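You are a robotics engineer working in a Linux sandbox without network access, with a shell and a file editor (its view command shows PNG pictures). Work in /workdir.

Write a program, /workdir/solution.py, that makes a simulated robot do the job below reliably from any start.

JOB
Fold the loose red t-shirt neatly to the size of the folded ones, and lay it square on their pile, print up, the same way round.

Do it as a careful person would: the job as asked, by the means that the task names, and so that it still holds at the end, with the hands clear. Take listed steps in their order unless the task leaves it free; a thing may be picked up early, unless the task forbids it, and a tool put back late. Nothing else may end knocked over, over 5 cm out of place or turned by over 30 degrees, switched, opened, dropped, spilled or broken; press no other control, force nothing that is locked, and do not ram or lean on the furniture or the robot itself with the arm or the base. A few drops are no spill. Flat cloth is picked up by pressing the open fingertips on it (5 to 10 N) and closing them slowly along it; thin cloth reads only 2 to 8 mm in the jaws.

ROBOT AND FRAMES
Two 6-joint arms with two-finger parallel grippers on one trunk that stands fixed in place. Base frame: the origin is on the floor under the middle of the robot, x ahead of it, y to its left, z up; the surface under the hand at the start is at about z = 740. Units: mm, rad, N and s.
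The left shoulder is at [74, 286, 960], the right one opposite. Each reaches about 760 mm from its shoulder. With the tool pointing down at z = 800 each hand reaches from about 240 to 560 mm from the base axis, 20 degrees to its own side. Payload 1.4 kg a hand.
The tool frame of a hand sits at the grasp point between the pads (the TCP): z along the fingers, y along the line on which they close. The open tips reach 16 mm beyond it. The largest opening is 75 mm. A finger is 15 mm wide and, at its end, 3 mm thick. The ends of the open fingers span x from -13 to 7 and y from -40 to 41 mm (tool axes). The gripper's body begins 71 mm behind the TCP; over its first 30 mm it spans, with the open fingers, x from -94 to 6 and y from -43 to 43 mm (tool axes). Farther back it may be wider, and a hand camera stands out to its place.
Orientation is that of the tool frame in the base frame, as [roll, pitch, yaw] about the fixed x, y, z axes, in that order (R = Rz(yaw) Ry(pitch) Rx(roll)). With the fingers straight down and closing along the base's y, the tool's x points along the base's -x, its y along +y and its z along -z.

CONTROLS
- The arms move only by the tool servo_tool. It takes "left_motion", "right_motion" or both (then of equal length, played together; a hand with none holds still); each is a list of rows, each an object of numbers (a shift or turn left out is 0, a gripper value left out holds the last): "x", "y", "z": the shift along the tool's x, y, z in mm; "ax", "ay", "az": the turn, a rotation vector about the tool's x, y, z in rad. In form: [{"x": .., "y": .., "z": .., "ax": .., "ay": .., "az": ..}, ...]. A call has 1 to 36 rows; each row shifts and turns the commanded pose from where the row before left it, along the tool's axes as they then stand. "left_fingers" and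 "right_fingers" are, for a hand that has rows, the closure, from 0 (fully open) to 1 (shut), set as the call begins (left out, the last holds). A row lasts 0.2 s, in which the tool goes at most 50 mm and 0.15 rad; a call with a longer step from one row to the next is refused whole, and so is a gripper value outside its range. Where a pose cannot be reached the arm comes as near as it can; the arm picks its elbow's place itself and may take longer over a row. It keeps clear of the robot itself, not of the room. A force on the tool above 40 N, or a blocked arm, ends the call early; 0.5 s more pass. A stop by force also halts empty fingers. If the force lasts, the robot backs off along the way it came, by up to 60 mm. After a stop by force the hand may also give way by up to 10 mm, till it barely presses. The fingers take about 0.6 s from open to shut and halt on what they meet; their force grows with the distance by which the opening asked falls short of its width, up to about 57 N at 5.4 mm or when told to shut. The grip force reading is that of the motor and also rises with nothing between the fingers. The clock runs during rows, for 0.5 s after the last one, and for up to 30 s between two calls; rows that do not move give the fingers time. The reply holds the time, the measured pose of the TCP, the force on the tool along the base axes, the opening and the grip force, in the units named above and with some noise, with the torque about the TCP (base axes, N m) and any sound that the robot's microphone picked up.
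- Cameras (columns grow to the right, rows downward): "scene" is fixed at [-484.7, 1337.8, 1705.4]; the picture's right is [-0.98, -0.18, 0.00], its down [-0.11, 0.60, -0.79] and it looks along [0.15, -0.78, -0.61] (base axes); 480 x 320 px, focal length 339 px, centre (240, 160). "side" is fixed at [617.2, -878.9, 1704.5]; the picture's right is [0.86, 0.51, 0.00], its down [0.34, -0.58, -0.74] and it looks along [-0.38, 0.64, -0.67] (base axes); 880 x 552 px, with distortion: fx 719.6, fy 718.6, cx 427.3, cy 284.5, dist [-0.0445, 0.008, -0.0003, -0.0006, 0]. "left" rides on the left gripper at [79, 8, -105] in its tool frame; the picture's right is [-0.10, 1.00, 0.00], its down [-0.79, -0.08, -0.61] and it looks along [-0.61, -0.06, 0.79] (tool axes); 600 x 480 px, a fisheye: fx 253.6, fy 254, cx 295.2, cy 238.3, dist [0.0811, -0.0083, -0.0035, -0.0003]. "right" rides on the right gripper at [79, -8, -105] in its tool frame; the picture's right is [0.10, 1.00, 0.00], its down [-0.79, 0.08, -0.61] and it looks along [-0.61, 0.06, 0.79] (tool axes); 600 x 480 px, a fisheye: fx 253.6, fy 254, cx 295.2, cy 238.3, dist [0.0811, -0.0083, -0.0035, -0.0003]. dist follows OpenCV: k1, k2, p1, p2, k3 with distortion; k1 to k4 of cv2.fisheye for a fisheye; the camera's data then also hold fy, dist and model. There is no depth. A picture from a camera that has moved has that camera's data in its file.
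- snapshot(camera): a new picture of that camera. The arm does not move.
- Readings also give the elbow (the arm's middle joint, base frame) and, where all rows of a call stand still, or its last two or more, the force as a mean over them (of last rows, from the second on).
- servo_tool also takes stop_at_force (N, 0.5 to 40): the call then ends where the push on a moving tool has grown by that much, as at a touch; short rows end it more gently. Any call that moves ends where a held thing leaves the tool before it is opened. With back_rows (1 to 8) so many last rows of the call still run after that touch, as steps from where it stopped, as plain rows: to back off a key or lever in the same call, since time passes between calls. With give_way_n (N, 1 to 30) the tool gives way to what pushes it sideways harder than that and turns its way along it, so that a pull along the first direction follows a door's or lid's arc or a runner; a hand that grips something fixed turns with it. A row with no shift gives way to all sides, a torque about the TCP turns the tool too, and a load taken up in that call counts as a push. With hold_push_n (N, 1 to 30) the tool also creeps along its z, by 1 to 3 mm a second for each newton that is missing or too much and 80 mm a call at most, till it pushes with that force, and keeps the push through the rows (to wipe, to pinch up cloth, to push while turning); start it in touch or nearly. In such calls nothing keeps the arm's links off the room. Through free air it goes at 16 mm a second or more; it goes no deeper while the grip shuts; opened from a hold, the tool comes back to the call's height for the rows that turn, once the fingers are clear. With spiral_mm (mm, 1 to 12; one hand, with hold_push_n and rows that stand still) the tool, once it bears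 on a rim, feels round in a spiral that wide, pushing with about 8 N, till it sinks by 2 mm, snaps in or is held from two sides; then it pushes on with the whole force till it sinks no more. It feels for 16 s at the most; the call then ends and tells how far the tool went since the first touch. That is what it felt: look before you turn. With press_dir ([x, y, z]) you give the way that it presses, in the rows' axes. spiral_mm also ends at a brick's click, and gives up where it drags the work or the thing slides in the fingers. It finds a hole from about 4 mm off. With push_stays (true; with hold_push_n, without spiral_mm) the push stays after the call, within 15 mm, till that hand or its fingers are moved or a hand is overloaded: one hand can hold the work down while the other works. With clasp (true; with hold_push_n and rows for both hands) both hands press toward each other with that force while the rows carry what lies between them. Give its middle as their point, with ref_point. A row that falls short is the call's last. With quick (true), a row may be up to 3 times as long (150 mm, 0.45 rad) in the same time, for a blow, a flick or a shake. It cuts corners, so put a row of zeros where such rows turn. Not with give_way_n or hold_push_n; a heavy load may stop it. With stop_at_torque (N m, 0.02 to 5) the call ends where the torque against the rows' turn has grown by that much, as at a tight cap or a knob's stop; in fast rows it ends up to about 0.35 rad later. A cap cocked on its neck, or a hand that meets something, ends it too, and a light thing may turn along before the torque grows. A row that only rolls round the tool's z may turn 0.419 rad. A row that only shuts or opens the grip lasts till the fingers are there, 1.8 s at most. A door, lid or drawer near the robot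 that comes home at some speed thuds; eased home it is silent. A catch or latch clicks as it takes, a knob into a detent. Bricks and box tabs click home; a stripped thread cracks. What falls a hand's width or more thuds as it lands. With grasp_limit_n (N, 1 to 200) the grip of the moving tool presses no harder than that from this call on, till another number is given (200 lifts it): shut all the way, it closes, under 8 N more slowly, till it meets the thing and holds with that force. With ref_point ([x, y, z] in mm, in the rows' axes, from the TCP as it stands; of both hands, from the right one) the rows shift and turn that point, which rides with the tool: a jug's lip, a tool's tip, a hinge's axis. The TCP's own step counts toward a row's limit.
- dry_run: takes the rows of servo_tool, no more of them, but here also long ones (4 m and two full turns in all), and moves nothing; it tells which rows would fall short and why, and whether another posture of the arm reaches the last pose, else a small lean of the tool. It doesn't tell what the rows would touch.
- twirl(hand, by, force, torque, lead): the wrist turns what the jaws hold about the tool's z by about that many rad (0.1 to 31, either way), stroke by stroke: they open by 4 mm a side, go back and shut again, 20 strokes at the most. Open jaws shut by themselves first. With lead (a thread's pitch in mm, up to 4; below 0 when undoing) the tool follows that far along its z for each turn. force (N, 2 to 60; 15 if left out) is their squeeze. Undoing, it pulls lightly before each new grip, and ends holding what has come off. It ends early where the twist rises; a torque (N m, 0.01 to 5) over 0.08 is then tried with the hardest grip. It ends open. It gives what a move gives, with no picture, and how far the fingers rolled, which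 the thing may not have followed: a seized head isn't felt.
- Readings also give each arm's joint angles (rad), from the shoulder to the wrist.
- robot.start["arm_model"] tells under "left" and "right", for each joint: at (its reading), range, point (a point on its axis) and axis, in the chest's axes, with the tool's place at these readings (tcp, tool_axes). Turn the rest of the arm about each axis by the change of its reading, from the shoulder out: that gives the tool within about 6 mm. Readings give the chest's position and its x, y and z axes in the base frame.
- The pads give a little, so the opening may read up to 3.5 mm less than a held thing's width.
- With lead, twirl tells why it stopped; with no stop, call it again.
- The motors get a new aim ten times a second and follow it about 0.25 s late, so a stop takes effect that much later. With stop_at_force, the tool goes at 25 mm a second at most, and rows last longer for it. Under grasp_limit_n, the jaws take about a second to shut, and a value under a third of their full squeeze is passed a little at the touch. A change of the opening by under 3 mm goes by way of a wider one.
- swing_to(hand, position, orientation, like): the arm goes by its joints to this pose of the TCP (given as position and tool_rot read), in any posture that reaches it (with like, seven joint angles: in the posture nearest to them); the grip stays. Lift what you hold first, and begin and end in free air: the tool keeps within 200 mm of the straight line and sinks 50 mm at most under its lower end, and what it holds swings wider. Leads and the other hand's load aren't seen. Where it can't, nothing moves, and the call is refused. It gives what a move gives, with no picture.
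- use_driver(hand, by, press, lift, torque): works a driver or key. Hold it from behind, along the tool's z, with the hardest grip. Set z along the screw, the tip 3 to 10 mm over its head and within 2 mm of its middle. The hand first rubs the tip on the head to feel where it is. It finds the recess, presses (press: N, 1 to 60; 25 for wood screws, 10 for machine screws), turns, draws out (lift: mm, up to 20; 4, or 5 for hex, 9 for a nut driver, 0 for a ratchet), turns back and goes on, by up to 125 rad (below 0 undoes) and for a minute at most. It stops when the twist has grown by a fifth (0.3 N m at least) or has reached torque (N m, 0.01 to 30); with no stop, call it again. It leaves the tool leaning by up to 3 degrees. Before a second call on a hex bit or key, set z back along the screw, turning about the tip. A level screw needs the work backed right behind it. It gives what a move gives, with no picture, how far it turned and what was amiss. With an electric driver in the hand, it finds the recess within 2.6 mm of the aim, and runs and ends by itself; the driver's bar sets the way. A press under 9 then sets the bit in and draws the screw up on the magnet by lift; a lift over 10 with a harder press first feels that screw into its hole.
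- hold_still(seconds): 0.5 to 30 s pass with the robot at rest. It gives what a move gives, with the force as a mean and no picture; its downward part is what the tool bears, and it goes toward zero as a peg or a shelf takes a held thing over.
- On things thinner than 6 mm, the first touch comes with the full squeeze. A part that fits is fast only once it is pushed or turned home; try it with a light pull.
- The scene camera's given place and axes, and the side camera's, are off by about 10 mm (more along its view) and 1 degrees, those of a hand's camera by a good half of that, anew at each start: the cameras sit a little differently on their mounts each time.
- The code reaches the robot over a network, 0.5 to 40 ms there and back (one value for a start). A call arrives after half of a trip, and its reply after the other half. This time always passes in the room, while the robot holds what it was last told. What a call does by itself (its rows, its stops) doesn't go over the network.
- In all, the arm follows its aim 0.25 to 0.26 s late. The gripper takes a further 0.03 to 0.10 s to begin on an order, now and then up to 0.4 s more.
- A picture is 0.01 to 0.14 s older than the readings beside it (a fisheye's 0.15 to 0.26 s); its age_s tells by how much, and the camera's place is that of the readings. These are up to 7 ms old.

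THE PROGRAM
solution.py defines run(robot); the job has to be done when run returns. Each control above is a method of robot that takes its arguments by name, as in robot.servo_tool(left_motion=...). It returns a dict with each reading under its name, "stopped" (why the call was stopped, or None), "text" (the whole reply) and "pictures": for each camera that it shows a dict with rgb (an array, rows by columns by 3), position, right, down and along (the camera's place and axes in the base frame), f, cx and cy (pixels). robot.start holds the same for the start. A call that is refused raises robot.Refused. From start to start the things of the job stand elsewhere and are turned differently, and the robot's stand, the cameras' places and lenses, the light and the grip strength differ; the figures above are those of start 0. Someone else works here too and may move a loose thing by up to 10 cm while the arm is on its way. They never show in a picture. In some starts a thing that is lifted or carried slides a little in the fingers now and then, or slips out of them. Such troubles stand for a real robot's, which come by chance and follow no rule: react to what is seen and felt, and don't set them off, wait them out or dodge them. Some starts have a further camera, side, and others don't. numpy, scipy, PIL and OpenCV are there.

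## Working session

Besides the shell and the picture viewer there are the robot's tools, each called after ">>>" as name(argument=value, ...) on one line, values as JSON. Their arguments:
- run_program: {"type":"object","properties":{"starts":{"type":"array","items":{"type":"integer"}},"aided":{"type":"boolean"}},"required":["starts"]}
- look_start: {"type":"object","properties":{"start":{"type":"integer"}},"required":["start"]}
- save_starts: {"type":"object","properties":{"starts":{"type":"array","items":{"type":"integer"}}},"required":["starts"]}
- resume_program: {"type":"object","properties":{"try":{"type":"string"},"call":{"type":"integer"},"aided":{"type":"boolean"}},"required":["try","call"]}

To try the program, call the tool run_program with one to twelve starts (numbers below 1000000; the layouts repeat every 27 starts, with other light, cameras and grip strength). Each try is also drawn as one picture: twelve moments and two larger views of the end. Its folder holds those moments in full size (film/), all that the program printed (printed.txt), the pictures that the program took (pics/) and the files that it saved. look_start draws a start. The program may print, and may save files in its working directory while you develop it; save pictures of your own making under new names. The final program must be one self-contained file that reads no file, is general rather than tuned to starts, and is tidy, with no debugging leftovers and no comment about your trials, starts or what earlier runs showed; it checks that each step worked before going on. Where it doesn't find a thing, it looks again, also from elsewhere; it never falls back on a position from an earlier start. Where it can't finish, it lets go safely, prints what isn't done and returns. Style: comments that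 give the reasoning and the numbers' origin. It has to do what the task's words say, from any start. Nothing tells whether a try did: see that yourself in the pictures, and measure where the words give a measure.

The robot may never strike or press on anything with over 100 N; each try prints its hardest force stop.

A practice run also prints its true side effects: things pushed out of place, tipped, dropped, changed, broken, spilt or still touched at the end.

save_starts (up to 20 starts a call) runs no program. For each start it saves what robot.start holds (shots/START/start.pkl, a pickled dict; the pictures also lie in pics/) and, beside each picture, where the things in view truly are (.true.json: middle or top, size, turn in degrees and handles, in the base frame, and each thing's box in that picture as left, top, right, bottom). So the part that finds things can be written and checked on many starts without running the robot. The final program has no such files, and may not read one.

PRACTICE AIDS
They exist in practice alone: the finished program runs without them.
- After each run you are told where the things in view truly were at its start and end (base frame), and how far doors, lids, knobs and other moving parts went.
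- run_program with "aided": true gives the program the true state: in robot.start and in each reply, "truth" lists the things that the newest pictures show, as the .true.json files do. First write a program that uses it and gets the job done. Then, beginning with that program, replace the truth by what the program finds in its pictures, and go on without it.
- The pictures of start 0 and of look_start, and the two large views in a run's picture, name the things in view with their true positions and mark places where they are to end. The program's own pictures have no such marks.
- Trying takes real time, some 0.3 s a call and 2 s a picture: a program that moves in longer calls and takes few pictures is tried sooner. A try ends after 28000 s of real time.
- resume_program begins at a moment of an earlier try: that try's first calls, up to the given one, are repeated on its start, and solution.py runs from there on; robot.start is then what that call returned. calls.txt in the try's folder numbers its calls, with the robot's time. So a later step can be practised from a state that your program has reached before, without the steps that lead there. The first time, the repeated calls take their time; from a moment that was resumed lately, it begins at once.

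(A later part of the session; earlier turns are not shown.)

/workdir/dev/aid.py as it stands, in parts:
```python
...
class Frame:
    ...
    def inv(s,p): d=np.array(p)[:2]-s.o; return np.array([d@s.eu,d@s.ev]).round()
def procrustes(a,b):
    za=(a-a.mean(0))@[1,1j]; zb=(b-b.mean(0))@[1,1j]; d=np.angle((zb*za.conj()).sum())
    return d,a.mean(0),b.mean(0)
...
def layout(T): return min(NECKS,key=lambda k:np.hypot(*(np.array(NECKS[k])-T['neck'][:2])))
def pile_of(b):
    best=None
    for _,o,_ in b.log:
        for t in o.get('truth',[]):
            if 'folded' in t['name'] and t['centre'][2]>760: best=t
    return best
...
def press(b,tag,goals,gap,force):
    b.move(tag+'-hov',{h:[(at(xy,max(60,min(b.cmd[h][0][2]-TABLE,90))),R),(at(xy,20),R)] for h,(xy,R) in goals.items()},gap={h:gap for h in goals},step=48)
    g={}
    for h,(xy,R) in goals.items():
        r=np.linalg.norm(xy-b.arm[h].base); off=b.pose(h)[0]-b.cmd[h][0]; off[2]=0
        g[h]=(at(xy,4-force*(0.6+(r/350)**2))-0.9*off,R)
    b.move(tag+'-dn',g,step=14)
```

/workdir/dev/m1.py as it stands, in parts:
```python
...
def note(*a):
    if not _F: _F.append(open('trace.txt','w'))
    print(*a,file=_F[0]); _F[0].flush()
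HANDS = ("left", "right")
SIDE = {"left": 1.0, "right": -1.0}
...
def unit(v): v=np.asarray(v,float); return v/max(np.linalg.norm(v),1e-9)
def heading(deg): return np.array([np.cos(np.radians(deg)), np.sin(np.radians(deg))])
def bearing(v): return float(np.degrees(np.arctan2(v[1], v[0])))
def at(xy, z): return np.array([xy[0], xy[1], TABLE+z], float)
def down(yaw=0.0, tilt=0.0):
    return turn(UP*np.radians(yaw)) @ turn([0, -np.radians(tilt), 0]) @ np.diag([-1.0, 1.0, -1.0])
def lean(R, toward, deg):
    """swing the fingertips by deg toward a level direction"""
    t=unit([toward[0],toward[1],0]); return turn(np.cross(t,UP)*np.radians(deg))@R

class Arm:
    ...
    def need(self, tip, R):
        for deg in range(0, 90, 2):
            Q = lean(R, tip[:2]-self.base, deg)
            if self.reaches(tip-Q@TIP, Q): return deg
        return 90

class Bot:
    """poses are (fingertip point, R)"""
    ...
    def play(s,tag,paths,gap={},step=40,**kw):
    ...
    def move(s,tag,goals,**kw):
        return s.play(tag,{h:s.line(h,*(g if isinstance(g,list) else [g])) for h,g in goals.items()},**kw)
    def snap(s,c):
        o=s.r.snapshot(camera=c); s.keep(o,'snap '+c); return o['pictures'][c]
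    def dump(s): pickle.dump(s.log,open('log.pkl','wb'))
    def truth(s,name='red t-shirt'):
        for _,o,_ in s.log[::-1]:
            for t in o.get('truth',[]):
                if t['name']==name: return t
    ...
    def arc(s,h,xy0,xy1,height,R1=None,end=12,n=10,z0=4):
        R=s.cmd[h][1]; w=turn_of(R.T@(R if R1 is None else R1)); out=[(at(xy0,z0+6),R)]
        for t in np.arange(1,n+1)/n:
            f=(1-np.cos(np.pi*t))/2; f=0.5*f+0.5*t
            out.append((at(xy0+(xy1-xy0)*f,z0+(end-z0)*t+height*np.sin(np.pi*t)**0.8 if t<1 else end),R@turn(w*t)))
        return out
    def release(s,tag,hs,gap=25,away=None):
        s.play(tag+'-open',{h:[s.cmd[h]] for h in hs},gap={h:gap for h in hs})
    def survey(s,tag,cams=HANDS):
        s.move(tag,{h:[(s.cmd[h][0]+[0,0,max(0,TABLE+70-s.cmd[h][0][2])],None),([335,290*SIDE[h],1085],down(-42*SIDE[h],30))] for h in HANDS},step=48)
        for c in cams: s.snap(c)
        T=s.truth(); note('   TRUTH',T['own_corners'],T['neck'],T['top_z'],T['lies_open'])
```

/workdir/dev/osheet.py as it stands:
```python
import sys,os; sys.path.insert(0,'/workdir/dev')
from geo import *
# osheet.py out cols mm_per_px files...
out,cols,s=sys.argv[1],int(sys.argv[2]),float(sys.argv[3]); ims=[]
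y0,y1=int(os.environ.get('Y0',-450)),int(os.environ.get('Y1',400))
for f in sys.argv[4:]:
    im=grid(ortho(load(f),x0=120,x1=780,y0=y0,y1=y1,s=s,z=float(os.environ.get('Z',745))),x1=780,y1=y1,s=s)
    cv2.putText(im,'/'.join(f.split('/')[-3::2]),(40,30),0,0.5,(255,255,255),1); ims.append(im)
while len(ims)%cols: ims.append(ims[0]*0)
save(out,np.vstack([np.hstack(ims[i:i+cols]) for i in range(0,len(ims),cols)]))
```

>>> run_program(starts=[0,6,7,9,13,14], aided=true)

```text
start 0: the program ran to its end; ended at 33 s after 32 calls; force stops 0; side effects: none; picture: runs/006_start0/film.png
truly, at the start (base frame, mm): red t-shirt middle [416.0, -30.0, 744.0], its own corners (two of the hem, then the upper outer ends) [[177.0, 99.0, 756.0], [415.0, -131.0, 749.0], [579.0, -242.0, 743.0], [469.0, 28.0, 748.0]], the middle of its top edge [601.0, 24.0, 742.0], 82% lying open; red tape gun middle [355.0, 385.0, 769.0], turned 0.0 degrees; folded red t-shirt middle [400.0, -462.0, 771.0], turned -73.0 degrees; folded red t-shirt middle [409.0, -451.0, 750.0], turned -75.0 degrees
truly, at the end (base frame, mm): red t-shirt middle [427.0, 42.0, 744.0], its own corners (two of the hem, then the upper outer ends) [[203.0, 158.0, 752.0], [432.0, -75.0, 752.0], [588.0, -171.0, 741.0], [439.0, 301.0, 749.0]], the middle of its top edge [601.0, 96.0, 742.0], 84% lying open; red tape gun middle [355.0, 385.0, 769.0], turned 0.0 degrees; folded red t-shirt middle [400.0, -462.0, 771.0], turned -73.0 degrees; folded red t-shirt middle [409.0, -451.0, 750.0], turned -75.0 degrees; brown carton right wall middle [337.0, 565.0, 744.0], turned to 2.0 degrees (shut 90.0, open 0.0); brown carton right bottom flap middle [259.0, 565.0, 744.0], turned to -0.0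 degrees (shut 90.0, open 0.0); brown carton right top flap middle [414.0, 565.0, 744.0], turned to -0.0 degrees (shut 90.0, open 0.0)
truly, parts that move: brown carton right wall turns from 90 (shut) to 0 (open) degrees: 2 at the start, 2 to 2 on the way, 2 at the end; brown carton back top flap turns from 90 (shut) to 0 (open) degrees: 0 at the start, 0 to 0 on the way, 0 at the end; brown carton back wall turns from 90 (shut) to 0 (open) degrees: 178 at the start, 178 to 178 on the way, 178 at the end; brown carton right bottom flap turns from 90 (shut) to 0 (open) degrees: -0 at the start, -0 to -0 on the way, -0 at the end; brown carton back bottom flap turns from 90 (shut) to 0 (open) degrees: 0 at the start, 0 to 0 on the way, 0 at the end; brown carton right top flap turns from 90 (shut) to 0 (open) degrees: -0 at the start, -0 to -0 on the way, -0 at the end; brown carton front top flap turns from 90 (shut) to 0 (open) degrees: 0 at the start, 0 to 0 on the way, 0 at the end
fold None ['left hand out of reach, approached as far as the arm can: row 5 (row 5: the arm would meet the other arm; short by 17.0 mm and 0.0 rad)']

start 6: the program ran to its end; ended at 45 s after 35 calls; force stops 0; side effects: none; picture: runs/006_start6/film.png
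truly, at the start (base frame, mm): red t-shirt middle [398.0, -25.0, 744.0], its own corners (two of the hem, then the upper outer ends) [[217.0, 178.0, 756.0], [362.0, -119.0, 749.0], [479.0, -280.0, 743.0], [468.0, 12.0, 749.0]], the middle of its top edge [591.0, -37.0, 742.0], 82% lying open; folded red t-shirt middle [350.0, -386.0, 771.0], turned -93.0 degrees; folded red t-shirt middle [360.0, -385.0, 750.0], turned -95.0 degrees; red tape gun middle [406.0, 435.0, 769.0], turned 0.0 degrees
truly, at the end (base frame, mm): red t-shirt middle [438.0, 117.0, 748.0], its own corners (two of the hem, then the upper outer ends) [[317.0, 249.0, 758.0], [277.0, -33.0, 774.0], [507.0, -108.0, 750.0], [541.0, 253.0, 782.0]], the middle of its top edge [616.0, 122.0, 742.0], 73% lying open; folded red t-shirt middle [350.0, -386.0, 771.0], turned -93.0 degrees; folded red t-shirt middle [360.0, -385.0, 750.0], turned -95.0 degrees; red tape gun middle [406.0, 435.0, 769.0], turned 0.0 degrees
truly, parts that move: brown carton back top flap turns from 90 (shut) to 0 (open) degrees: 0 at the start, 0 to 0 on the way, 0 at the end; brown carton right top flap turns from 90 (shut) to 0 (open) degrees: -0 at the start, -0 to -0 on the way, -0 at the end; brown carton back wall turns from 90 (shut) to 0 (open) degrees: 178 at the start, 178 to 178 on the way, 178 at the end; brown carton back bottom flap turns from 90 (shut) to 0 (open) degrees: 0 at the start, 0 to 0 on the way, 0 at the end
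unfold None ["right hand out of reach, approached as far as the arm can: row 8 (row 8: the arm would meet the robot's body; short by 15.0 mm and 0.0 rad)"]
fold None ['right hand out of reach, approached as far as the arm can: row 6 (row 6: the arm would meet the other arm; short by 17.0 mm and 0.0 rad)']

start 7: the program ran to its end; ended at 75 s after 41 calls; force stops 0; side effects: none; picture: runs/006_start7/film.png
truly, at the start (base frame, mm): red t-shirt middle [378.0, -34.0, 744.0], its own corners (two of the hem, then the upper outer ends) [[235.0, 197.0, 756.0], [327.0, -121.0, 749.0], [416.0, -299.0, 743.0], [454.0, -9.0, 749.0]], the middle of its top edge [567.0, -78.0, 742.0], 81% lying open; folded red t-shirt middle [399.0, -470.0, 771.0], turned -94.0 degrees; folded red t-shirt middle [409.0, -471.0, 750.0], turned -97.0 degrees; red tape gun middle [356.0, 385.0, 769.0], turned 0.0 degrees
truly, at the end (base frame, mm): red t-shirt middle [444.0, 60.0, 744.0], its own corners (two of the hem, then the upper outer ends) [[279.0, 260.0, 753.0], [400.0, -44.0, 751.0], [504.0, -202.0, 742.0], [585.0, 214.0, 752.0]], the middle of its top edge [628.0, 35.0, 742.0], 84% lying open; red tape gun middle [356.0, 385.0, 769.0], turned 0.0 degrees; folded red t-shirt middle [399.0, -470.0, 771.0], turned -94.0 degrees; folded red t-shirt middle [409.0, -471.0, 750.0], turned -97.0 degrees; brown carton right wall middle [337.0, 565.0, 744.0], turned to 2.0 degrees (shut 90.0, open 0.0); brown carton right top flap middle [414.0, 565.0, 744.0], turned to -0.0 degrees (shut 90.0, open 0.0); brown carton back wall middle [337.0, 600.0, 751.0], turned to 178.0 degrees (shut 90.0, open 0.0)
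truly, parts that move: brown carton right top flap turns from 90 (shut) to 0 (open) degrees: -0 at the start, -0 to -0 on the way, -0 at the end; brown carton back wall turns from 90 (shut) to 0 (open) degrees: 178 at the start, 178 to 178 on the way, 178 at the end; brown carton right wall turns from 90 (shut) to 0 (open) degrees: 2 at the start, 2 to 2 on the way, 2 at the end
unfold None ["right hand out of reach, approached as far as the arm can: row 6 (row 6: the arm would meet the robot's body; short by 13.0 mm and 0.0 rad)"]
unfold None ["right hand out of reach, approached as far as the arm can: row 8 (row 8: the arm would meet the robot's body; short by 15.0 mm and 0.0 rad)"]

start 9: the program ran to its end; ended at 58 s after 41 calls; force stops 0; side effects: none; picture: runs/006_start9/film.png
truly, at the start (base frame, mm): red t-shirt middle [398.0, 57.0, 744.0], its own corners (two of the hem, then the upper outer ends) [[195.0, 236.0, 756.0], [374.0, -41.0, 749.0], [510.0, -187.0, 743.0], [464.0, 102.0, 749.0]], the middle of its top edge [592.0, 68.0, 742.0], 82% lying open; red tape gun middle [356.0, 435.0, 769.0], turned 0.0 degrees; folded red t-shirt middle [426.0, -397.0, 771.0], turned -85.0 degrees; folded red t-shirt middle [439.0, -389.0, 750.0], turned -88.0 degrees
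truly, at the end (base frame, mm): red t-shirt middle [414.0, 162.0, 745.0], its own corners (two of the hem, then the upper outer ends) [[250.0, 311.0, 760.0], [237.0, 3.0, 764.0], [523.0, -82.0, 742.0], [500.0, 362.0, 775.0]], the middle of its top edge [604.0, 172.0, 742.0], 89% lying open; folded red t-shirt middle [426.0, -397.0, 771.0], turned -85.0 degrees; red tape gun middle [346.0, 439.0, 769.0], turned -4.0 degrees; folded red t-shirt middle [439.0, -389.0, 750.0], turned -88.0 degrees
truly, parts that move: brown carton right wall turns from 90 (shut) to 0 (open) degrees: 2 at the start, 2 to 2 on the way, 2 at the end; brown carton back top flap turns from 90 (shut) to 0 (open) degrees: 0 at the start, 0 to 0 on the way, 0 at the end; brown carton back wall turns from 90 (shut) to 0 (open) degrees: 178 at the start, 178 to 178 on the way, 178 at the end; brown carton back bottom flap turns from 90 (shut) to 0 (open) degrees: 0 at the start, 0 to 0 on the way, 0 at the end; brown carton right bottom flap turns from 90 (shut) to 0 (open) degrees: -0 at the start, -0 to -0 on the way, -0 at the end; brown carton right top flap turns from 90 (shut) to 0 (open) degrees: -0 at the start, -0 to -0 on the way, -0 at the end

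start 13: the program ran to its end; ended at 45 s after 35 calls; force stops 0; side effects: none; picture: runs/006_start13/film.png
truly, at the start (base frame, mm): red t-shirt middle [431.0, 71.0, 744.0], its own corners (two of the hem, then the upper outer ends) [[210.0, 228.0, 756.0], [417.0, -29.0, 749.0], [567.0, -159.0, 743.0], [491.0, 123.0, 749.0]], the middle of its top edge [622.0, 103.0, 742.0], 82% lying open; folded red t-shirt middle [338.0, -342.0, 771.0], turned -90.0 degrees; folded red t-shirt middle [348.0, -339.0, 750.0], turned -92.0 degrees; red tape gun middle [356.0, 485.0, 769.0], turned 0.0 degrees
truly, at the end (base frame, mm): red t-shirt middle [443.0, 215.0, 746.0], its own corners (two of the hem, then the upper outer ends) [[272.0, 277.0, 756.0], [308.0, -22.0, 754.0], [648.0, 55.0, 742.0], [486.0, 365.0, 781.0]], the middle of its top edge [597.0, 313.0, 742.0], 84% lying open; folded red t-shirt middle [338.0, -342.0, 771.0], turned -90.0 degrees; folded red t-shirt middle [348.0, -339.0, 750.0], turned -92.0 degrees; red tape gun middle [356.0, 485.0, 769.0], turned 0.0 degrees
truly, parts that move: brown carton back top flap turns from 90 (shut) to 0 (open) degrees: 0 at the start, 0 to 0 on the way, 0 at the end; brown carton back wall turns from 90 (shut) to 0 (open) degrees: 178 at the start, 178 to 178 on the way, 178 at the end; brown carton back bottom flap turns from 90 (shut) to 0 (open) degrees: 0 at the start, 0 to 0 on the way, 0 at the end; brown carton right top flap turns from 90 (shut) to 0 (open) degrees: -0 at the start, -0 to -0 on the way, -0 at the end; brown carton front top flap turns from 90 (shut) to 0 (open) degrees: 0 at the start, 0 to 0 on the way, 0 at the end
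fold None ['right hand out of reach, approached as far as the arm can: row 6 (row 6: the arm would meet the other arm; short by 12.0 mm and 0.0 rad)']

start 14: the program ran to its end; ended at 38 s after 32 calls; force stops 0; side effects: none; picture: runs/006_start14/film.png
truly, at the start (base frame, mm): red t-shirt middle [446.0, 40.0, 744.0], its own corners (two of the hem, then the upper outer ends) [[207.0, 169.0, 756.0], [444.0, -61.0, 749.0], [609.0, -173.0, 743.0], [500.0, 98.0, 749.0]], the middle of its top edge [632.0, 94.0, 742.0], 82% lying open; folded red t-shirt middle [396.0, -399.0, 771.0], turned -95.0 degrees; folded red t-shirt middle [406.0, -401.0, 750.0], turned -97.0 degrees; red tape gun middle [356.0, 435.0, 769.0], turned 0.0 degrees
truly, at the end (base frame, mm): red t-shirt middle [435.0, 37.0, 746.0], its own corners (two of the hem, then the upper outer ends) [[271.0, 114.0, 757.0], [279.0, -176.0, 757.0], [616.0, -149.0, 741.0], [452.0, 263.0, 763.0]], the middle of its top edge [613.0, 116.0, 742.0], 90% lying open; folded red t-shirt middle [396.0, -399.0, 771.0], turned -95.0 degrees; red tape gun middle [356.0, 435.0, 769.0], turned 0.0 degrees; folded red t-shirt middle [406.0, -401.0, 750.0], turned -97.0 degrees
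truly, parts that move: brown carton back top flap turns from 90 (shut) to 0 (open) degrees: 0 at the start, 0 to 0 on the way, 0 at the end; brown carton back wall turns from 90 (shut) to 0 (open) degrees: 178 at the start, 178 to 178 on the way, 178 at the end; brown carton back bottom flap turns from 90 (shut) to 0 (open) degrees: 0 at the start, 0 to 0 on the way, 0 at the end
```

```bash
cd /workdir; cat > dev/tr.py <<'E'
import sys,pickle,numpy as np,re
sys.path.insert(0,'/workdir/dev')
# tr.py regex runs... : compact trace
pat=re.compile(sys.argv[1])
for run in sys.argv[2:]:
    print('==',run[-14:]); prev=0; line=None
    for l in open(run+'/trace.txt'):
        m=re.match(r'(\S+)\s+t=(\S+) r=(\S+) (\w) p=\[(.*?)\] off=\[(.*?)\] rot=.*F=\[.*, (\S+)\] gap=(\S+) gf=(\S+)',l)
        if m:
            t=float(m[2])
            if t!=prev: dt=t-prev; prev=t
            if pat.search(m[1]): print(f"{m[1]} {m[4]} dt{dt:.1f} p{','.join(m[5].split())} o{','.join(m[6].split())} F{m[7]} g{m[8]}/{m[9]}")
        elif pat.search(l): print(re.sub(r'array|np.float64|\.(?=[,\] ])| +(?=[ \d-])','',l.strip())[:200])
E
python3 dev/tr.py 'shut$|lift|moved|layout' runs/006_start{0,6,7,9,13,14} | awk '{printf "%s; ", $0} /moved|==/{print ""}' | sed -E 's/(unfold|fold)-shut/S/g; s/lift (.) dt[^ ]* p[^ ]* o[^ ]* F[^ ]*/L\1/g'
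f=""; for s in 0 6 7 9 13 14; do f="$f $(ls runs/006_start$s/pics/*_left.png | sed -n 4p)"; done; Y0=-350 Y1=450 python3 dev/osheet.py view/a.png 3 1.6 $f
```

```text
== uns/006_start0; 
layout0 ('auto',24,6,0); S l dt1.3 p465,49,744 o3,-7,15 F4.7 g1.9/57.6; S r dt1.3 p393,-128,744 o4,5,10 F6.8 g0.0/43.8; Ll g1.9/57.1; Lr g0.0/43.3; moved [1871] [([-373,219]), ([-190,-54]), ([-48,-188]), ([-89,230])]; 
S l dt0.9 p463,206,742 o6,-1,10 F2.3 g2.6/57.2; S r dt0.9 p440,-52,743 o5,2,12 F4.9 g0.0/43.6; Ll g2.6/57.3; Lr g0.0/43.7; moved [-3-1] [([-381,144]), ([-202,-127]), ([-76,-258]), ([-150,156])]; 
S l dt1.5 p412,236,738 o-1,-4,4 F3.6 g0.3/57.1; S r dt1.5 p413,-70,745 o4,4,13 F3.6 g0.0/43.7; Ll g0.3/56.6; Lr g0.0/43.4; moved [11] [([-373,151]), ([-202,-128]), ([-72,-256]), ([-111,237])]; 
== uns/006_start6; 
layout6 ('limit',24,6,0); S l dt1.3 p475,34,746 o7,-1,17 F7.1 g2.3/16.5; S r dt1.3 p342,-108,744 o3,6,9 F3.5 g0.0/45.3; Ll g2.3/15.9; Lr g0.0/45.3; moved [2175] [([-376,220]), ([-188,-48]), ([-45,-184]), ([-97,220])]; 
S l dt1.2 p515,172,743 o3,4,13 F8.0 g2.7/16.2; S r dt1.2 p414,-50,742 o-3,-2,11 F4.4 g0.0/45.0; Ll g2.7/15.2; Lr g0.0/45.4; moved [-1-3] [([-392,140]), ([-203,-126]), ([-76,-258]), ([-132,63])]; 
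S l dt0.7 p508,134,747 o6,-1,17 F7.6 g2.7/30.0; S r dt0.7 p383,-53,745 o6,8,12 F6.2 g2.0/20.0; Ll g2.7/29.4; Lr g2.0/19.7; moved [-1489] [([-326,179]), ([-332,-106]), ([-94,-153]), ([-104,210])]; 
== uns/006_start7; 
layout7 ('step',24,6,0); S l dt5.6 p466,11,745 o5,-7,16 F5.9 g2.5/54.5; S r dt5.6 p308,-107,744 o3,4,8 F6.4 g0.0/5.8; Ll g2.5/55.2; Lr g0.0/5.6; moved [1872] [([-375,220]), ([-191,-52]), ([-44,-185]), ([-71,195])]; 
S l dt5.5 p550,108,745 o2,0,18 F6.3 g0.0/3.0; S r dt5.5 p390,-64,743 o7,0,11 F2.8 g0.0/1.5; Ll g0.0/2.7; Lr g0.0/0.1; moved [4-12] [([-388,142]), ([-203,-127]), ([-88,-262]), ([-84,112])]; 
S l dt5.6 p571,137,746 o6,1,20 F5.8 g2.9/55.6; S r dt5.6 p357,-62,745 o9,2,12 F6.4 g0.0/6.6; Ll g2.9/55.1; Lr g0.0/5.7; moved [566] [([-394,182]), ([-191,-75]), ([-46,-196]), ([-87,225])]; 
== uns/006_start9; 
layout9 ('step',24,3,0); S l dt5.5 p464,126,745 o4,-2,7 F2.8 g2.4/33.2; S r dt5.5 p354,-34,746 o2,3,7 F2.0 g0.0/2.5; Ll g2.4/32.6; Lr g0.0/2.6; moved [2176] [([-377,221]), ([-187,-48]), ([-43,-184]), ([-85,231])]; 
S l dt5.5 p500,278,742 o5,0,5 F0.6 g1.8/20.6; S r dt5.5 p421,37,746 o1,2,10 F2.9 g0.0/14.9; Ll g1.8/21.1; Lr g0.0/14.9; moved [-11] [([-391,147]), ([-206,-123]), ([-67,-258]), ([-138,98])]; 
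S l dt1.3 p480,266,746 o8,0,8 F2.2 g2.5/52.4; S r dt1.3 p386,30,747 o7,3,10 F2.7 g1.8/33.7; Ll g2.5/51.9; Lr g1.8/33.3; moved [-727] [([-361,166]), ([-374,-142]), ([-88,-227]), ([-111,217])]; 
== ns/006_start13; 
layout13 ('limit',32,3,0); S l dt1.2 p492,150,744 o6,-4,7 F2.6 g3.2/15.8; S r dt1.2 p392,-23,745 o4,3,7 F2.0 g2.0/21.2; Ll g3.2/15.3; Lr g2.0/20.9; moved [-671] [([-304,146]), ([-398,-130]), ([-70,-188]), ([-93,207])]; 
S l dt0.8 p504,273,745 o5,0,7 F0.3 g0.3/57.7; S r dt0.8 p249,-46,745 o2,1,5 F-0.3 g0.0/6.9; Ll g0.3/58.2; Lr g0.0/7.0; moved [-32] [([-298,76]), ([-395,-201]), ([-63,-258]), ([-82,97])]; 
S l dt0.7 p513,287,744 o1,-1,6 F2.8 g3.1/27.1; S r dt0.7 p207,-66,741 o1,-1,0 F0.6 g0.0/31.5; Ll g3.1/27.2; Lr g0.0/31.5; moved [7139] [([-320,137]), ([-316,-164]), ([30,-123]), ([-98,202])]; 
== ns/006_start14; 
layout14 ('auto',24,6,90); S l dt1.2 p497,120,744 o4,-4,14 F5.6 g0.0/38.4; S r dt1.2 p424,-61,744 o5,2,13 F5.1 g2.0/57.8; Ll g0.0/39.1; Lr g2.0/57.7; moved [-5-6] [([-353,145]), ([-378,-172]), ([-84,-259]), ([-132,35])]; 
S l dt1.5 p498,74,744 o4,0,16 F2.4 g0.0/44.8; S r dt1.5 p312,-139,742 o4,1,6 F5.9 g2.0/58.5; Ll g0.0/44.2; Lr g2.0/58.2; moved [-5-12] [([-357,137]), ([-252,-126]), ([-90,-264]), ([-133,29])]; 
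S l dt1.4 p489,108,745 o4,1,15 F4.8 g1.4/57.7; S r dt1.4 p393,-92,747 o9,3,13 F7.7 g1.4/57.7; Ll g1.4/58.3; Lr g1.4/57.7; moved [-344] [([-337,118]), ([-394,-166]), ([-60,-215]), ([-127,223])]; 
```

View /workdir/view/a.png

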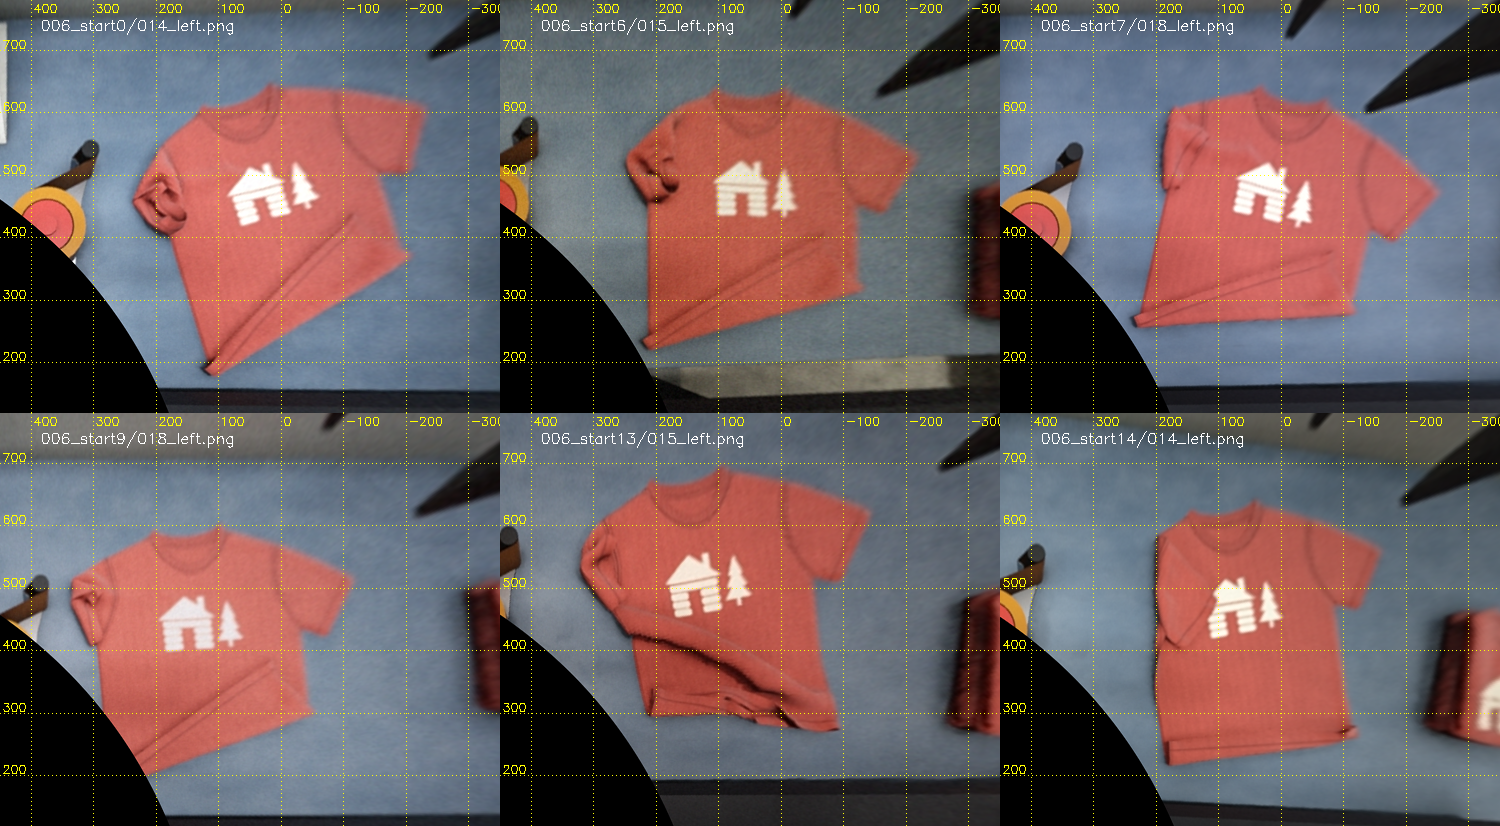

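```bash
cd /workdir; cat > dev/crop.py <<'E'
import sys,cv2,numpy as np
# crop.py out cols x0 y0 x1 y1 scale files...
out,cols=sys.argv[1],int(sys.argv[2]); x0,y0,x1,y1=map(int,sys.argv[3:7]); k=float(sys.argv[7]); ims=[]
for f in sys.argv[8:]:
    im=cv2.imread(f)[y0:y1,x0:x1].astype(np.float32); im=255*np.clip(im/np.percentile(im,99.5),0,1)**0.75
    im=cv2.resize(im.astype(np.uint8),None,fx=k,fy=k,interpolation=cv2.INTER_CUBIC)
    cv2.putText(im,f.split('/')[-3][4:]+' '+f.split('/')[-1][:-4],(4,14),0,0.5,(0,255,255),1); ims.append(im)
while len(ims)%cols: ims.append(ims[0]*0)
cv2.imwrite(out,np.vstack([np.hstack(ims[i:i+cols]) for i in range(0,len(ims),cols)]))
E
f=""; for s in 0 7 13; do f="$f $(ls runs/006_start$s/pics/*_left.png | sed -n 3,4p) $(ls runs/006_start$s/pics/*_right.png | sed -n 3,4p)"; done; echo $f;  f=""; for s in 0 7 13; do f="$f $(ls runs/006_start$s/pics/*_left.png | sed -n 2,4p | head -3)"; done; ls runs/006_start0/pics/*.png | xargs -n1 basename | tr '\n' ' '
```

```text
runs/006_start0/pics/008_left.png runs/006_start0/pics/014_left.png runs/006_start0/pics/009_right.png runs/006_start0/pics/021_right.png runs/006_start7/pics/012_left.png runs/006_start7/pics/018_left.png runs/006_start7/pics/013_right.png runs/006_start7/pics/029_right.png runs/006_start13/pics/009_left.png runs/006_start13/pics/015_left.png runs/006_start13/pics/010_right.png runs/006_start13/pics/024_right.png
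000_left.png 000_right.png 000_scene.png 000_side.png 003_left.png 004_right.png 008_left.png 009_right.png 014_left.png 020_left.png 021_right.png 025_left.png 031_left.png 032_right.png 037_left.png 
```

```bash
cd /workdir; f=""; for s in 0 7 13 14; do f="$f $(ls runs/006_start$s/pics/*_left.png | sed -n 2,3p) $(ls runs/006_start$s/pics/*_right.png | sed -n 2,3p)"; done; python3 dev/crop.py view/a.png 4 150 50 450 290 1.3 $f
```

```text
(no output)
```

View /workdir/view/a.png

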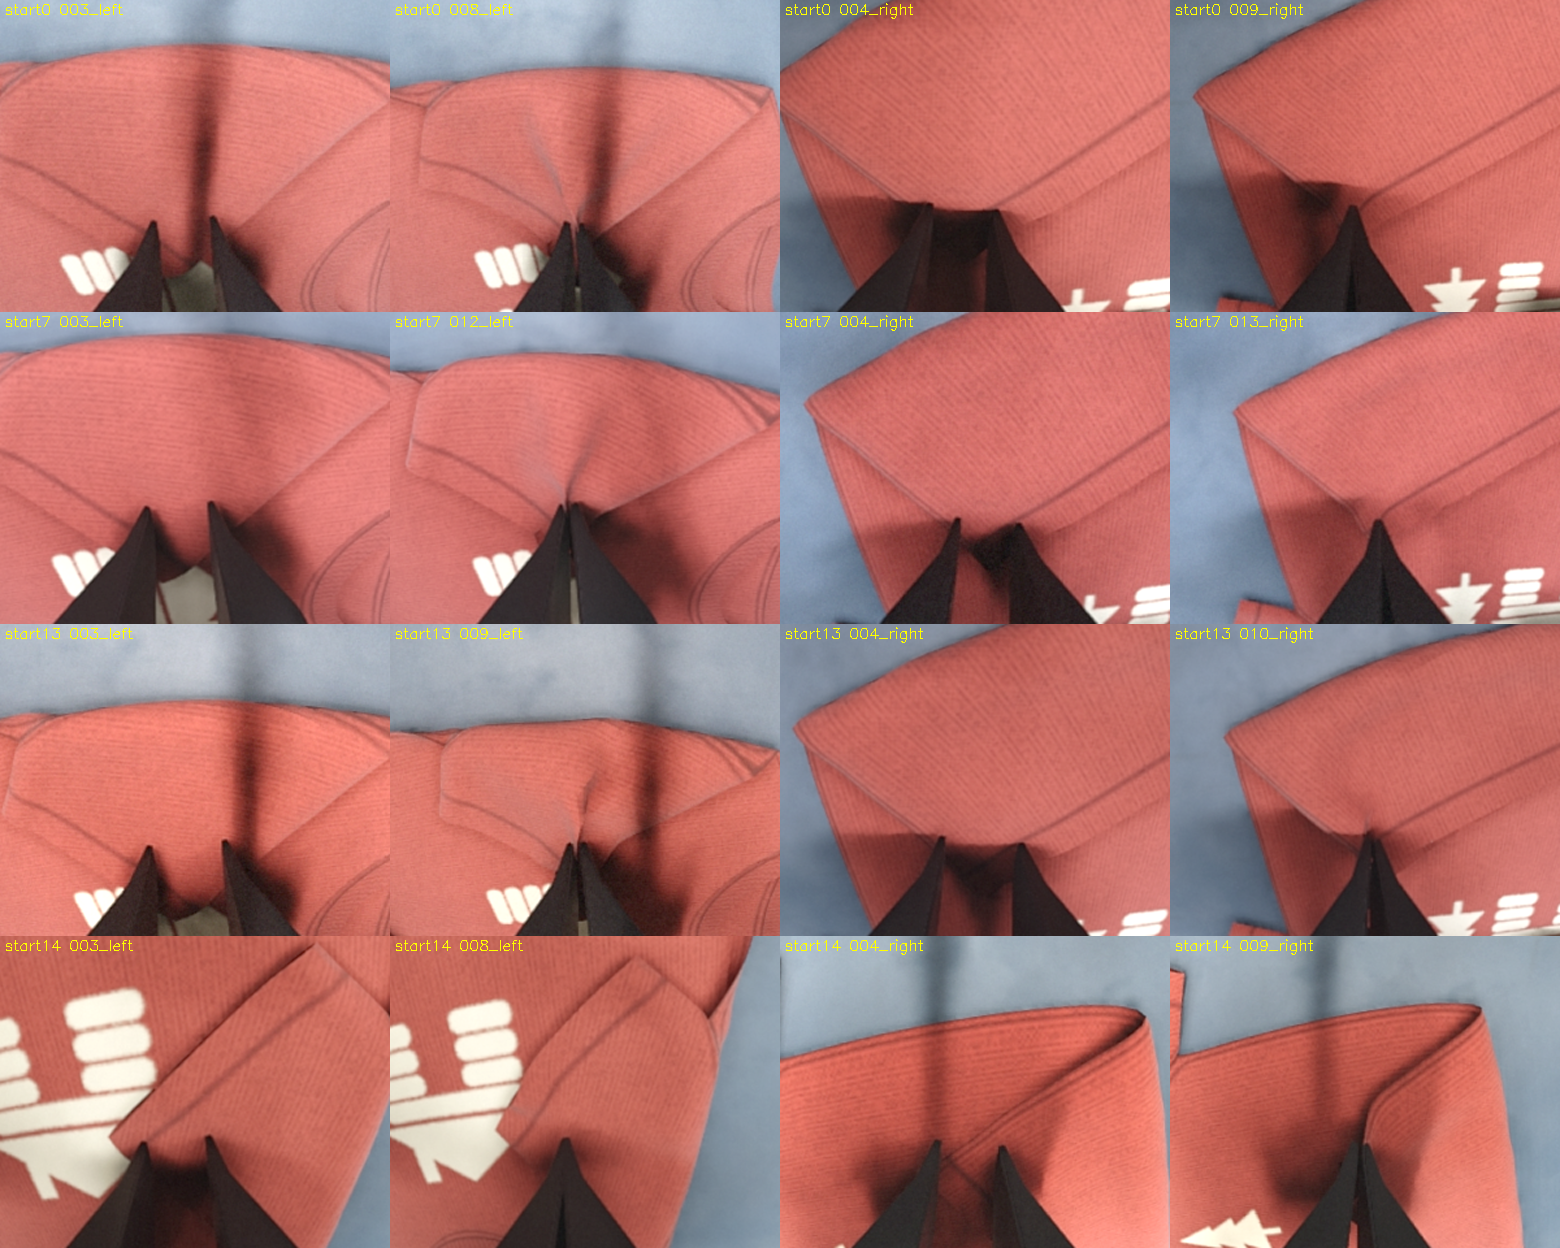

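```bash
cd /workdir/dev; cat >> aid.py <<'E'
FLAT=np.array([[-420,170],[-420,-170],[-92,-262],[-92,262],[0,0.]])
MESS=np.array([[-396,168],[-217,-108],[-81,-254],[-128,34],[0,0.]])
def fit_frame(T,ref,idx,flip=1):
    pts=np.array(T['own_corners']+[T['neck']])[idx,:2]; a=ref[idx]*[1,flip]
    d,ma,mb=procrustes(a,pts); o=-(ma@[1,1j])*np.exp(1j*d)+mb@[1,1j]
    W=Frame([o.real,o.imag],np.degrees(d),flip); note('frame',W.o.round(),round(W.a),[W.inv(c) for c in T['own_corners']+[T['neck']]]); return W
def depth(b,h,xy,force): return 4-force*(0.6+(np.linalg.norm(xy-b.arm[h].base)/380)**2)
def tool(b,h,xy,yaw):
    R=down(yaw); d=max(b.arm[h].need(at(xy,z),R) for z in(-15,30)); return lean(R,xy-b.arm[h].base,d)
def rise(b,hs,dz=70): b.move('up',{h:(b.cmd[h][0]+[0,0,dz],None) for h in hs},step=45)
def grab(b,tag,g,G,F=5,look=True):
    press(b,tag,g,G,F)
    if look:
        for h in g: b.snap(h)
    b.play(tag+'-shut',{h:[b.cmd[h]] for h in g},gap={h:0 for h in g},grasp_limit_n=25)
    if min(b.last[h+'_finger_gap'] for h in g)<0.8: print('missed',tag); return False
    return True
E
cat > e5.py <<'E'
VAR={0:dict(pl=(-120,120),carry='fold',ym=0),7:dict(pl=(-300,110),carry='open',ym=-20),10:dict(pl=(-300,110),carry='fold',ym=-20)}
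def run(robot):
    b=Bot(robot); T=b.truth(); k=layout(T); V=VAR.get(k,VAR[0]); note('layout',k,V)
    try: job(b,V)
    finally: b.dump()
def job(b,V):
        W=fit_frame(b.truth(),MESS,[0,1,2,3,4]); ym=V['ym']
        c0=W(-215,0); c1=np.array([480.,ym]); a1=-40
        Wt=lambda t:(lambda a,c:Frame(c+215*heading(a),a))(W.a+(a1-W.a)*t,c0+(c1-c0)*t)
        pts={'left':V['pl'],'right':(-120,-170)}; y0={'left':-5,'right':35}
        press(b,'slide',{h:(W(*pts[h]),tool(b,h,W(*pts[h]),y0[h])) for h in HANDS},45,4)
        b.play('slide',{h:[(at(Wt(t)(*pts[h]),depth(b,h,Wt(t)(*pts[h]),4)),down(y0[h]+(a1-W.a)*t)) for t in np.linspace(.1,1,10)] for h in HANDS},step=20)
        b.survey('s0',['right'])
        W=fit_frame(b.truth(),MESS,[1,2,4]); c=np.array(b.truth()['own_corners'][1][:2]); d=unit(W(-420,-170)-W(-217,-108))
        p=c+4*d
        if not grab(b,'hem',{'right':(p,tool(b,'right',p,bearing(d)-90))},40): return b.survey('x')
        b.play('unfold',{'right':b.arc('right',p,W(-408,-166),85,end=30)},step=30)
        b.release('unfold',['right'],30); b.survey('s1',['right'])
        W=fit_frame(b.truth(),FLAT,[2,4]) if 0 else W
        T=b.truth(); W=Frame(T['neck'][:2],W.a); note('now',[W.inv(c) for c in T['own_corners']])
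        g={'left':W(-385,-91),'right':W(-35,-97)}
        if not grab(b,'ridge',{h:(g[h],tool(b,h,g[h],W.a)) for h in HANDS},40): return b.survey('x')
        m0=(g['left']+g['right'])/2; y1=10
        def both(m,a,z,half=173): return {h:(at(m-SIDE[h]*half*heading(a),z),down(max(a,-78) if h=='right' and m[0]<400 else a)) for h in HANDS}
        def go(tag,way,**kw): return b.move(tag,{h:[both(*w)[h] for w in way] for h in HANDS},**kw)
        go('lift',[(m0,W.a,60),(m0+[-30,0],W.a-10,170),(np.array([300,y1]),-75,300),(np.array([225,y1]),-90,368)],step=35)
        b.snap('side')
        go('lay',[(np.array([255,y1]),-90,338),(np.array([460,y1]),-90,130),(np.array([585,y1]),-90,16)],step=30)
        b.snap('side')
        b.release('lay',HANDS,30); b.survey('s2')
        T=b.truth(); W=fit_frame(T,FLAT,[0,3,4],-1); oc=np.array(T['own_corners'])[:,:2]
        g={'left':oc[0]+14*W.eu-2*W.ev,'right':oc[3]-3*W.eu-4*W.ev}
        if not grab(b,'side',{h:(g[h],tool(b,h,g[h],W.a+(0 if h=='left' else 180))) for h in HANDS},40): return b.survey('x')
        b.play('side',{'left':b.arc('left',g['left'],W(-406,2*91-170+8),50,end=24),'right':b.arc('right',g['right'],W(-95,2*97-262+10),120,end=28)},step=30)
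        b.release('side',HANDS,30); b.survey('s3')
        T=b.truth(); oc=np.array(T['own_corners'])[:,:2]; neck=np.array(T['neck'][:2]); hem=(oc[0]+oc[1])/2
        W=Frame(neck,bearing(neck-hem),-1); note('strip',W.o,W.a,[W.inv(c) for c in oc])
        p=hem+3*W.eu
        if not grab(b,'half',{'left':(p,tool(b,'left',p,W.a+90))},40): return b.survey('x')
        b.play('half',{'left':b.arc('left',p,W(-20,0),140,end=36,n=14)},step=30)
        b.snap('side')
        b.release('half',['left'],30); b.survey('s4')
        b.move('pile',{'right':([330,-330,1050],down(-35,20))}); b.snap('right')
        P=pile_of(b); Q=Frame(P['centre'][:2],P['yaw']+90); note('pile',Q.o,Q.a)
        T=b.truth(); W=Frame(T['neck'][:2],W.a,-1); note(T); h='right'; s=1 if V['carry']=='open' else -1
        p=W(-14,0) if s>0 else W(-205,0)
        if not grab(b,'packet',{h:(p,tool(b,h,p,W.a+90))},60 if s>0 else 50): return b.survey('x')
        b.move('lift',{h:[(at(p,40),None),(at(W(-110,0),255),None)]},step=25); b.snap('side'); b.snap('left')
        yaw=Q.a+90
        b.move('carry',{h:[(at(W(-110,0)+[-40,-60],280),down(yaw/2)),(at(Q(-s*110,0),280),down(yaw))]},step=30); b.snap('side'); b.snap('left')
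        b.move('put',{h:[(at(Q(-s*85,0),245),None),(at(Q(s*98,0),72),None)]},step=25); b.snap('side')
        b.release('put',[h],50); rise(b,[h])
        b.move('pile',{'right':([330,-330,1050],down(-35,20))}); b.snap('right'); b.snap('side')
        note(b.truth())
E
cat m1.py aid.py e5.py > ../solution.py; python3 fake.py 0 7 10; grep -E "^(slide|hem|unfold|ridge|lift|lay)" /tmp/trace.txt | cut -c1-55 | head -30
```

```text
layout 0 {'pl': (-120, 120), 'carry': 'fold', 'ym': 0}
slide-hov  t=2.1 r=0 l p=[457 114 760] off=[0 0 0] rot=
slide-hov  t=2.1 r=0 r p=[ 522 -169  760] off=[0 0 0] r
slide-dn   t=3.0 r=0 l p=[457 114 735] off=[0 0 0] rot=
slide-dn   t=3.0 r=0 r p=[ 522 -169  734] off=[0 0 0] r
slide      t=5.5 r=0 l p=[630  31 731] off=[0 0 0] rot=
slide      t=5.5 r=0 r p=[ 443 -191  737] off=[0 0 0] r
hem-hov    t=11.5 r=0 r p=[ 412 -133  760] off=[0 0 0] 
hem-dn     t=12.4 r=0 r p=[ 412 -133  735] off=[0 0 0] 
hem-shut   t=13.1 r=0 r p=[ 412 -133  735] off=[0 0 0] 
unfold     t=15.6 r=0 r p=[ 241 -230  770] off=[0 0 0] 
unfold-open t=16.3 r=0 r p=[ 241 -230  770] off=[0 0 0]
ridge-hov  t=22.3 r=0 l p=[ 247 -152  760] off=[0 0 0] 
ridge-hov  t=22.3 r=0 r p=[589 -78 760] off=[0 0 0] rot
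ridge-dn   t=23.4 r=0 l p=[ 247 -152  731] off=[0 0 0] 
ridge-dn   t=23.4 r=0 r p=[589 -78 728] off=[0 0 0] rot
ridge-shut t=24.1 r=0 l p=[ 247 -152  731] off=[0 0 0] 
ridge-shut t=24.1 r=0 r p=[589 -78 728] off=[0 0 0] rot
lift       t=28.8 r=0 l p=[ 225  183 1108] off=[0 0 0] 
lift       t=28.8 r=0 r p=[ 225 -163 1108] off=[0 0 0] 
lay        t=32.9 r=0 l p=[585 183 756] off=[0 0 0] rot
lay        t=32.9 r=0 r p=[ 585 -163  756] off=[0 0 0] 
lay-open   t=33.6 r=0 l p=[585 183 756] off=[0 0 0] rot
lay-open   t=33.6 r=0 r p=[ 585 -163  756] off=[0 0 0] 
lift       t=94.5 r=0 r p=[492  10 995] off=[0 0 0] rot
layout 7 {'pl': (-300, 110), 'carry': 'open', 'ym': -20
slide-hov  t=1.7 r=0 l p=[311 113 760] off=[0 0 0] rot=
slide-hov  t=1.7 r=0 r p=[ 403 -207  760] off=[0 0 0] r
slide-dn   t=2.6 r=0 l p=[311 113 738] off=[0 0 0] rot=
slide-dn   t=2.6 r=0 r p=[ 403 -207  737] off=[0 0 0] r
```

>>> run_program(starts=[0,7,10], aided=true)

```text
start 0: the program ran to its end; ended at 29 s after 21 calls; force stops 0; side effects: none; picture: runs/007_start0/film.png
truly, at the start (base frame, mm): red t-shirt middle [416.0, -30.0, 744.0], its own corners (two of the hem, then the upper outer ends) [[177.0, 99.0, 756.0], [415.0, -131.0, 749.0], [579.0, -242.0, 743.0], [469.0, 28.0, 748.0]], the middle of its top edge [601.0, 24.0, 742.0], 82% lying open; red tape gun middle [355.0, 385.0, 769.0], turned 0.0 degrees; folded red t-shirt middle [400.0, -462.0, 771.0], turned -73.0 degrees; folded red t-shirt middle [409.0, -451.0, 750.0], turned -75.0 degrees
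truly, at the end (base frame, mm): red t-shirt middle [362.0, -8.0, 750.0], its own corners (two of the hem, then the upper outer ends) [[445.0, 191.0, 753.0], [233.0, 24.0, 752.0], [210.0, -169.0, 741.0], [405.0, -16.0, 748.0]], the middle of its top edge [430.0, -145.0, 742.0], 52% lying open; red tape gun middle [355.0, 385.0, 769.0], turned 0.0 degrees; folded red t-shirt middle [400.0, -462.0, 771.0], turned -73.0 degrees; folded red t-shirt middle [409.0, -451.0, 750.0], turned -75.0 degrees; brown carton right wall middle [337.0, 565.0, 744.0], turned to 2.0 degrees (shut 90.0, open 0.0); brown carton right bottom flap middle [259.0, 565.0, 744.0], turned to -0.0 degrees (shut 90.0, open 0.0)
truly, parts that move: brown carton right wall turns from 90 (shut) to 0 (open) degrees: 2 at the start, 2 to 2 on the way, 2 at the end; brown carton right bottom flap turns from 90 (shut) to 0 (open) degrees: -0 at the start, -0 to -0 on the way, -0 at the end
ridge-hov None ["left hand out of reach, approached as far as the arm can: row 11 (row 11: the arm would meet the robot's body; short by 35.0 mm and 0.035 rad)"]
ridge-dn None ["left hand out of reach, approached as far as the arm can: row 1 (row 1: the arm would meet the robot's body; short by 13.0 mm and 0.0 rad)"]
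missed ridge

start 7: the program ran to its end; ended at 30 s after 21 calls; force stops 0; side effects: none; picture: runs/007_start7/film.png
truly, at the start (base frame, mm): red t-shirt middle [378.0, -34.0, 744.0], its own corners (two of the hem, then the upper outer ends) [[235.0, 197.0, 756.0], [327.0, -121.0, 749.0], [416.0, -299.0, 743.0], [454.0, -9.0, 749.0]], the middle of its top edge [567.0, -78.0, 742.0], 81% lying open; folded red t-shirt middle [399.0, -470.0, 771.0], turned -94.0 degrees; folded red t-shirt middle [409.0, -471.0, 750.0], turned -97.0 degrees; red tape gun middle [356.0, 385.0, 769.0], turned 0.0 degrees
truly, at the end (base frame, mm): red t-shirt middle [329.0, -27.0, 751.0], its own corners (two of the hem, then the upper outer ends) [[428.0, 178.0, 755.0], [194.0, -2.0, 753.0], [162.0, -173.0, 741.0], [369.0, -45.0, 748.0]], the middle of its top edge [393.0, -174.0, 742.0], 52% lying open; red tape gun middle [356.0, 385.0, 769.0], turned 0.0 degrees; folded red t-shirt middle [399.0, -470.0, 771.0], turned -94.0 degrees; folded red t-shirt middle [409.0, -471.0, 750.0], turned -97.0 degrees; brown carton right wall middle [337.0, 565.0, 744.0], turned to 2.0 degrees (shut 90.0, open 0.0); brown carton right top flap middle [414.0, 565.0, 744.0], turned to -0.0 degrees (shut 90.0, open 0.0)
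truly, parts that move: brown carton right wall turns from 90 (shut) to 0 (open) degrees: 2 at the start, 2 to 2 on the way, 2 at the end; brown carton right bottom flap turns from 90 (shut) to 0 (open) degrees: -0 at the start, -0 to -0 on the way, -0 at the end; brown carton right top flap turns from 90 (shut) to 0 (open) degrees: -0 at the start, -0 to -0 on the way, -0 at the end
ridge-hov None ["left hand out of reach, approached as far as the arm can: row 11 (row 11: the arm would meet the robot's body; short by 39.0 mm and 0.035 rad)"]
ridge-dn None ["left hand out of reach, approached as far as the arm can: row 1 (row 1: the arm would meet the robot's body; short by 14.0 mm and 0.0 rad)"]
missed ridge

start 10: the program ran to its end; ended at 29 s after 21 calls; force stops 0; side effects: none; picture: runs/007_start10/film.png
truly, at the start (base frame, mm): red t-shirt middle [509.0, -50.0, 744.0], its own corners (two of the hem, then the upper outer ends) [[292.0, 113.0, 756.0], [492.0, -150.0, 750.0], [639.0, -285.0, 743.0], [571.0, 0.0, 749.0]], the middle of its top edge [701.0, -25.0, 742.0], 82% lying open; folded red t-shirt middle [394.0, -468.0, 771.0], turned -80.0 degrees; folded red t-shirt middle [405.0, -456.0, 750.0], turned -82.0 degrees; red tape gun middle [406.0, 385.0, 769.0], turned 0.0 degrees
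truly, at the end (base frame, mm): red t-shirt middle [380.0, -62.0, 751.0], its own corners (two of the hem, then the upper outer ends) [[413.0, 178.0, 756.0], [266.0, -42.0, 751.0], [237.0, -195.0, 741.0], [425.0, -82.0, 748.0]], the middle of its top edge [466.0, -206.0, 742.0], 53% lying open; folded red t-shirt middle [394.0, -468.0, 771.0], turned -80.0 degrees; red tape gun middle [406.0, 385.0, 769.0], turned 0.0 degrees; folded red t-shirt middle [405.0, -456.0, 750.0], turned -82.0 degrees; brown carton right bottom flap middle [310.0, 565.0, 744.0], turned to -0.0 degrees (shut 90.0, open 0.0)
truly, parts that move: brown carton right bottom flap turns from 90 (shut) to 0 (open) degrees: -0 at the start, -0 to -0 on the way, -0 at the end; brown carton right wall turns from 90 (shut) to 0 (open) degrees: 2 at the start, 2 to 2 on the way, 2 at the end
ridge-hov None ["left hand out of reach, approached as far as the arm can: row 11 (row 11: the arm would meet the robot's body; short by 4.0 mm and 0.0 rad)"]
ridge-dn None ["left hand out of reach, approached as far as the arm can: row 1 (row 1: the arm would meet the robot's body; short by 13.0 mm and 0.0 rad)"]
missed ridge
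```

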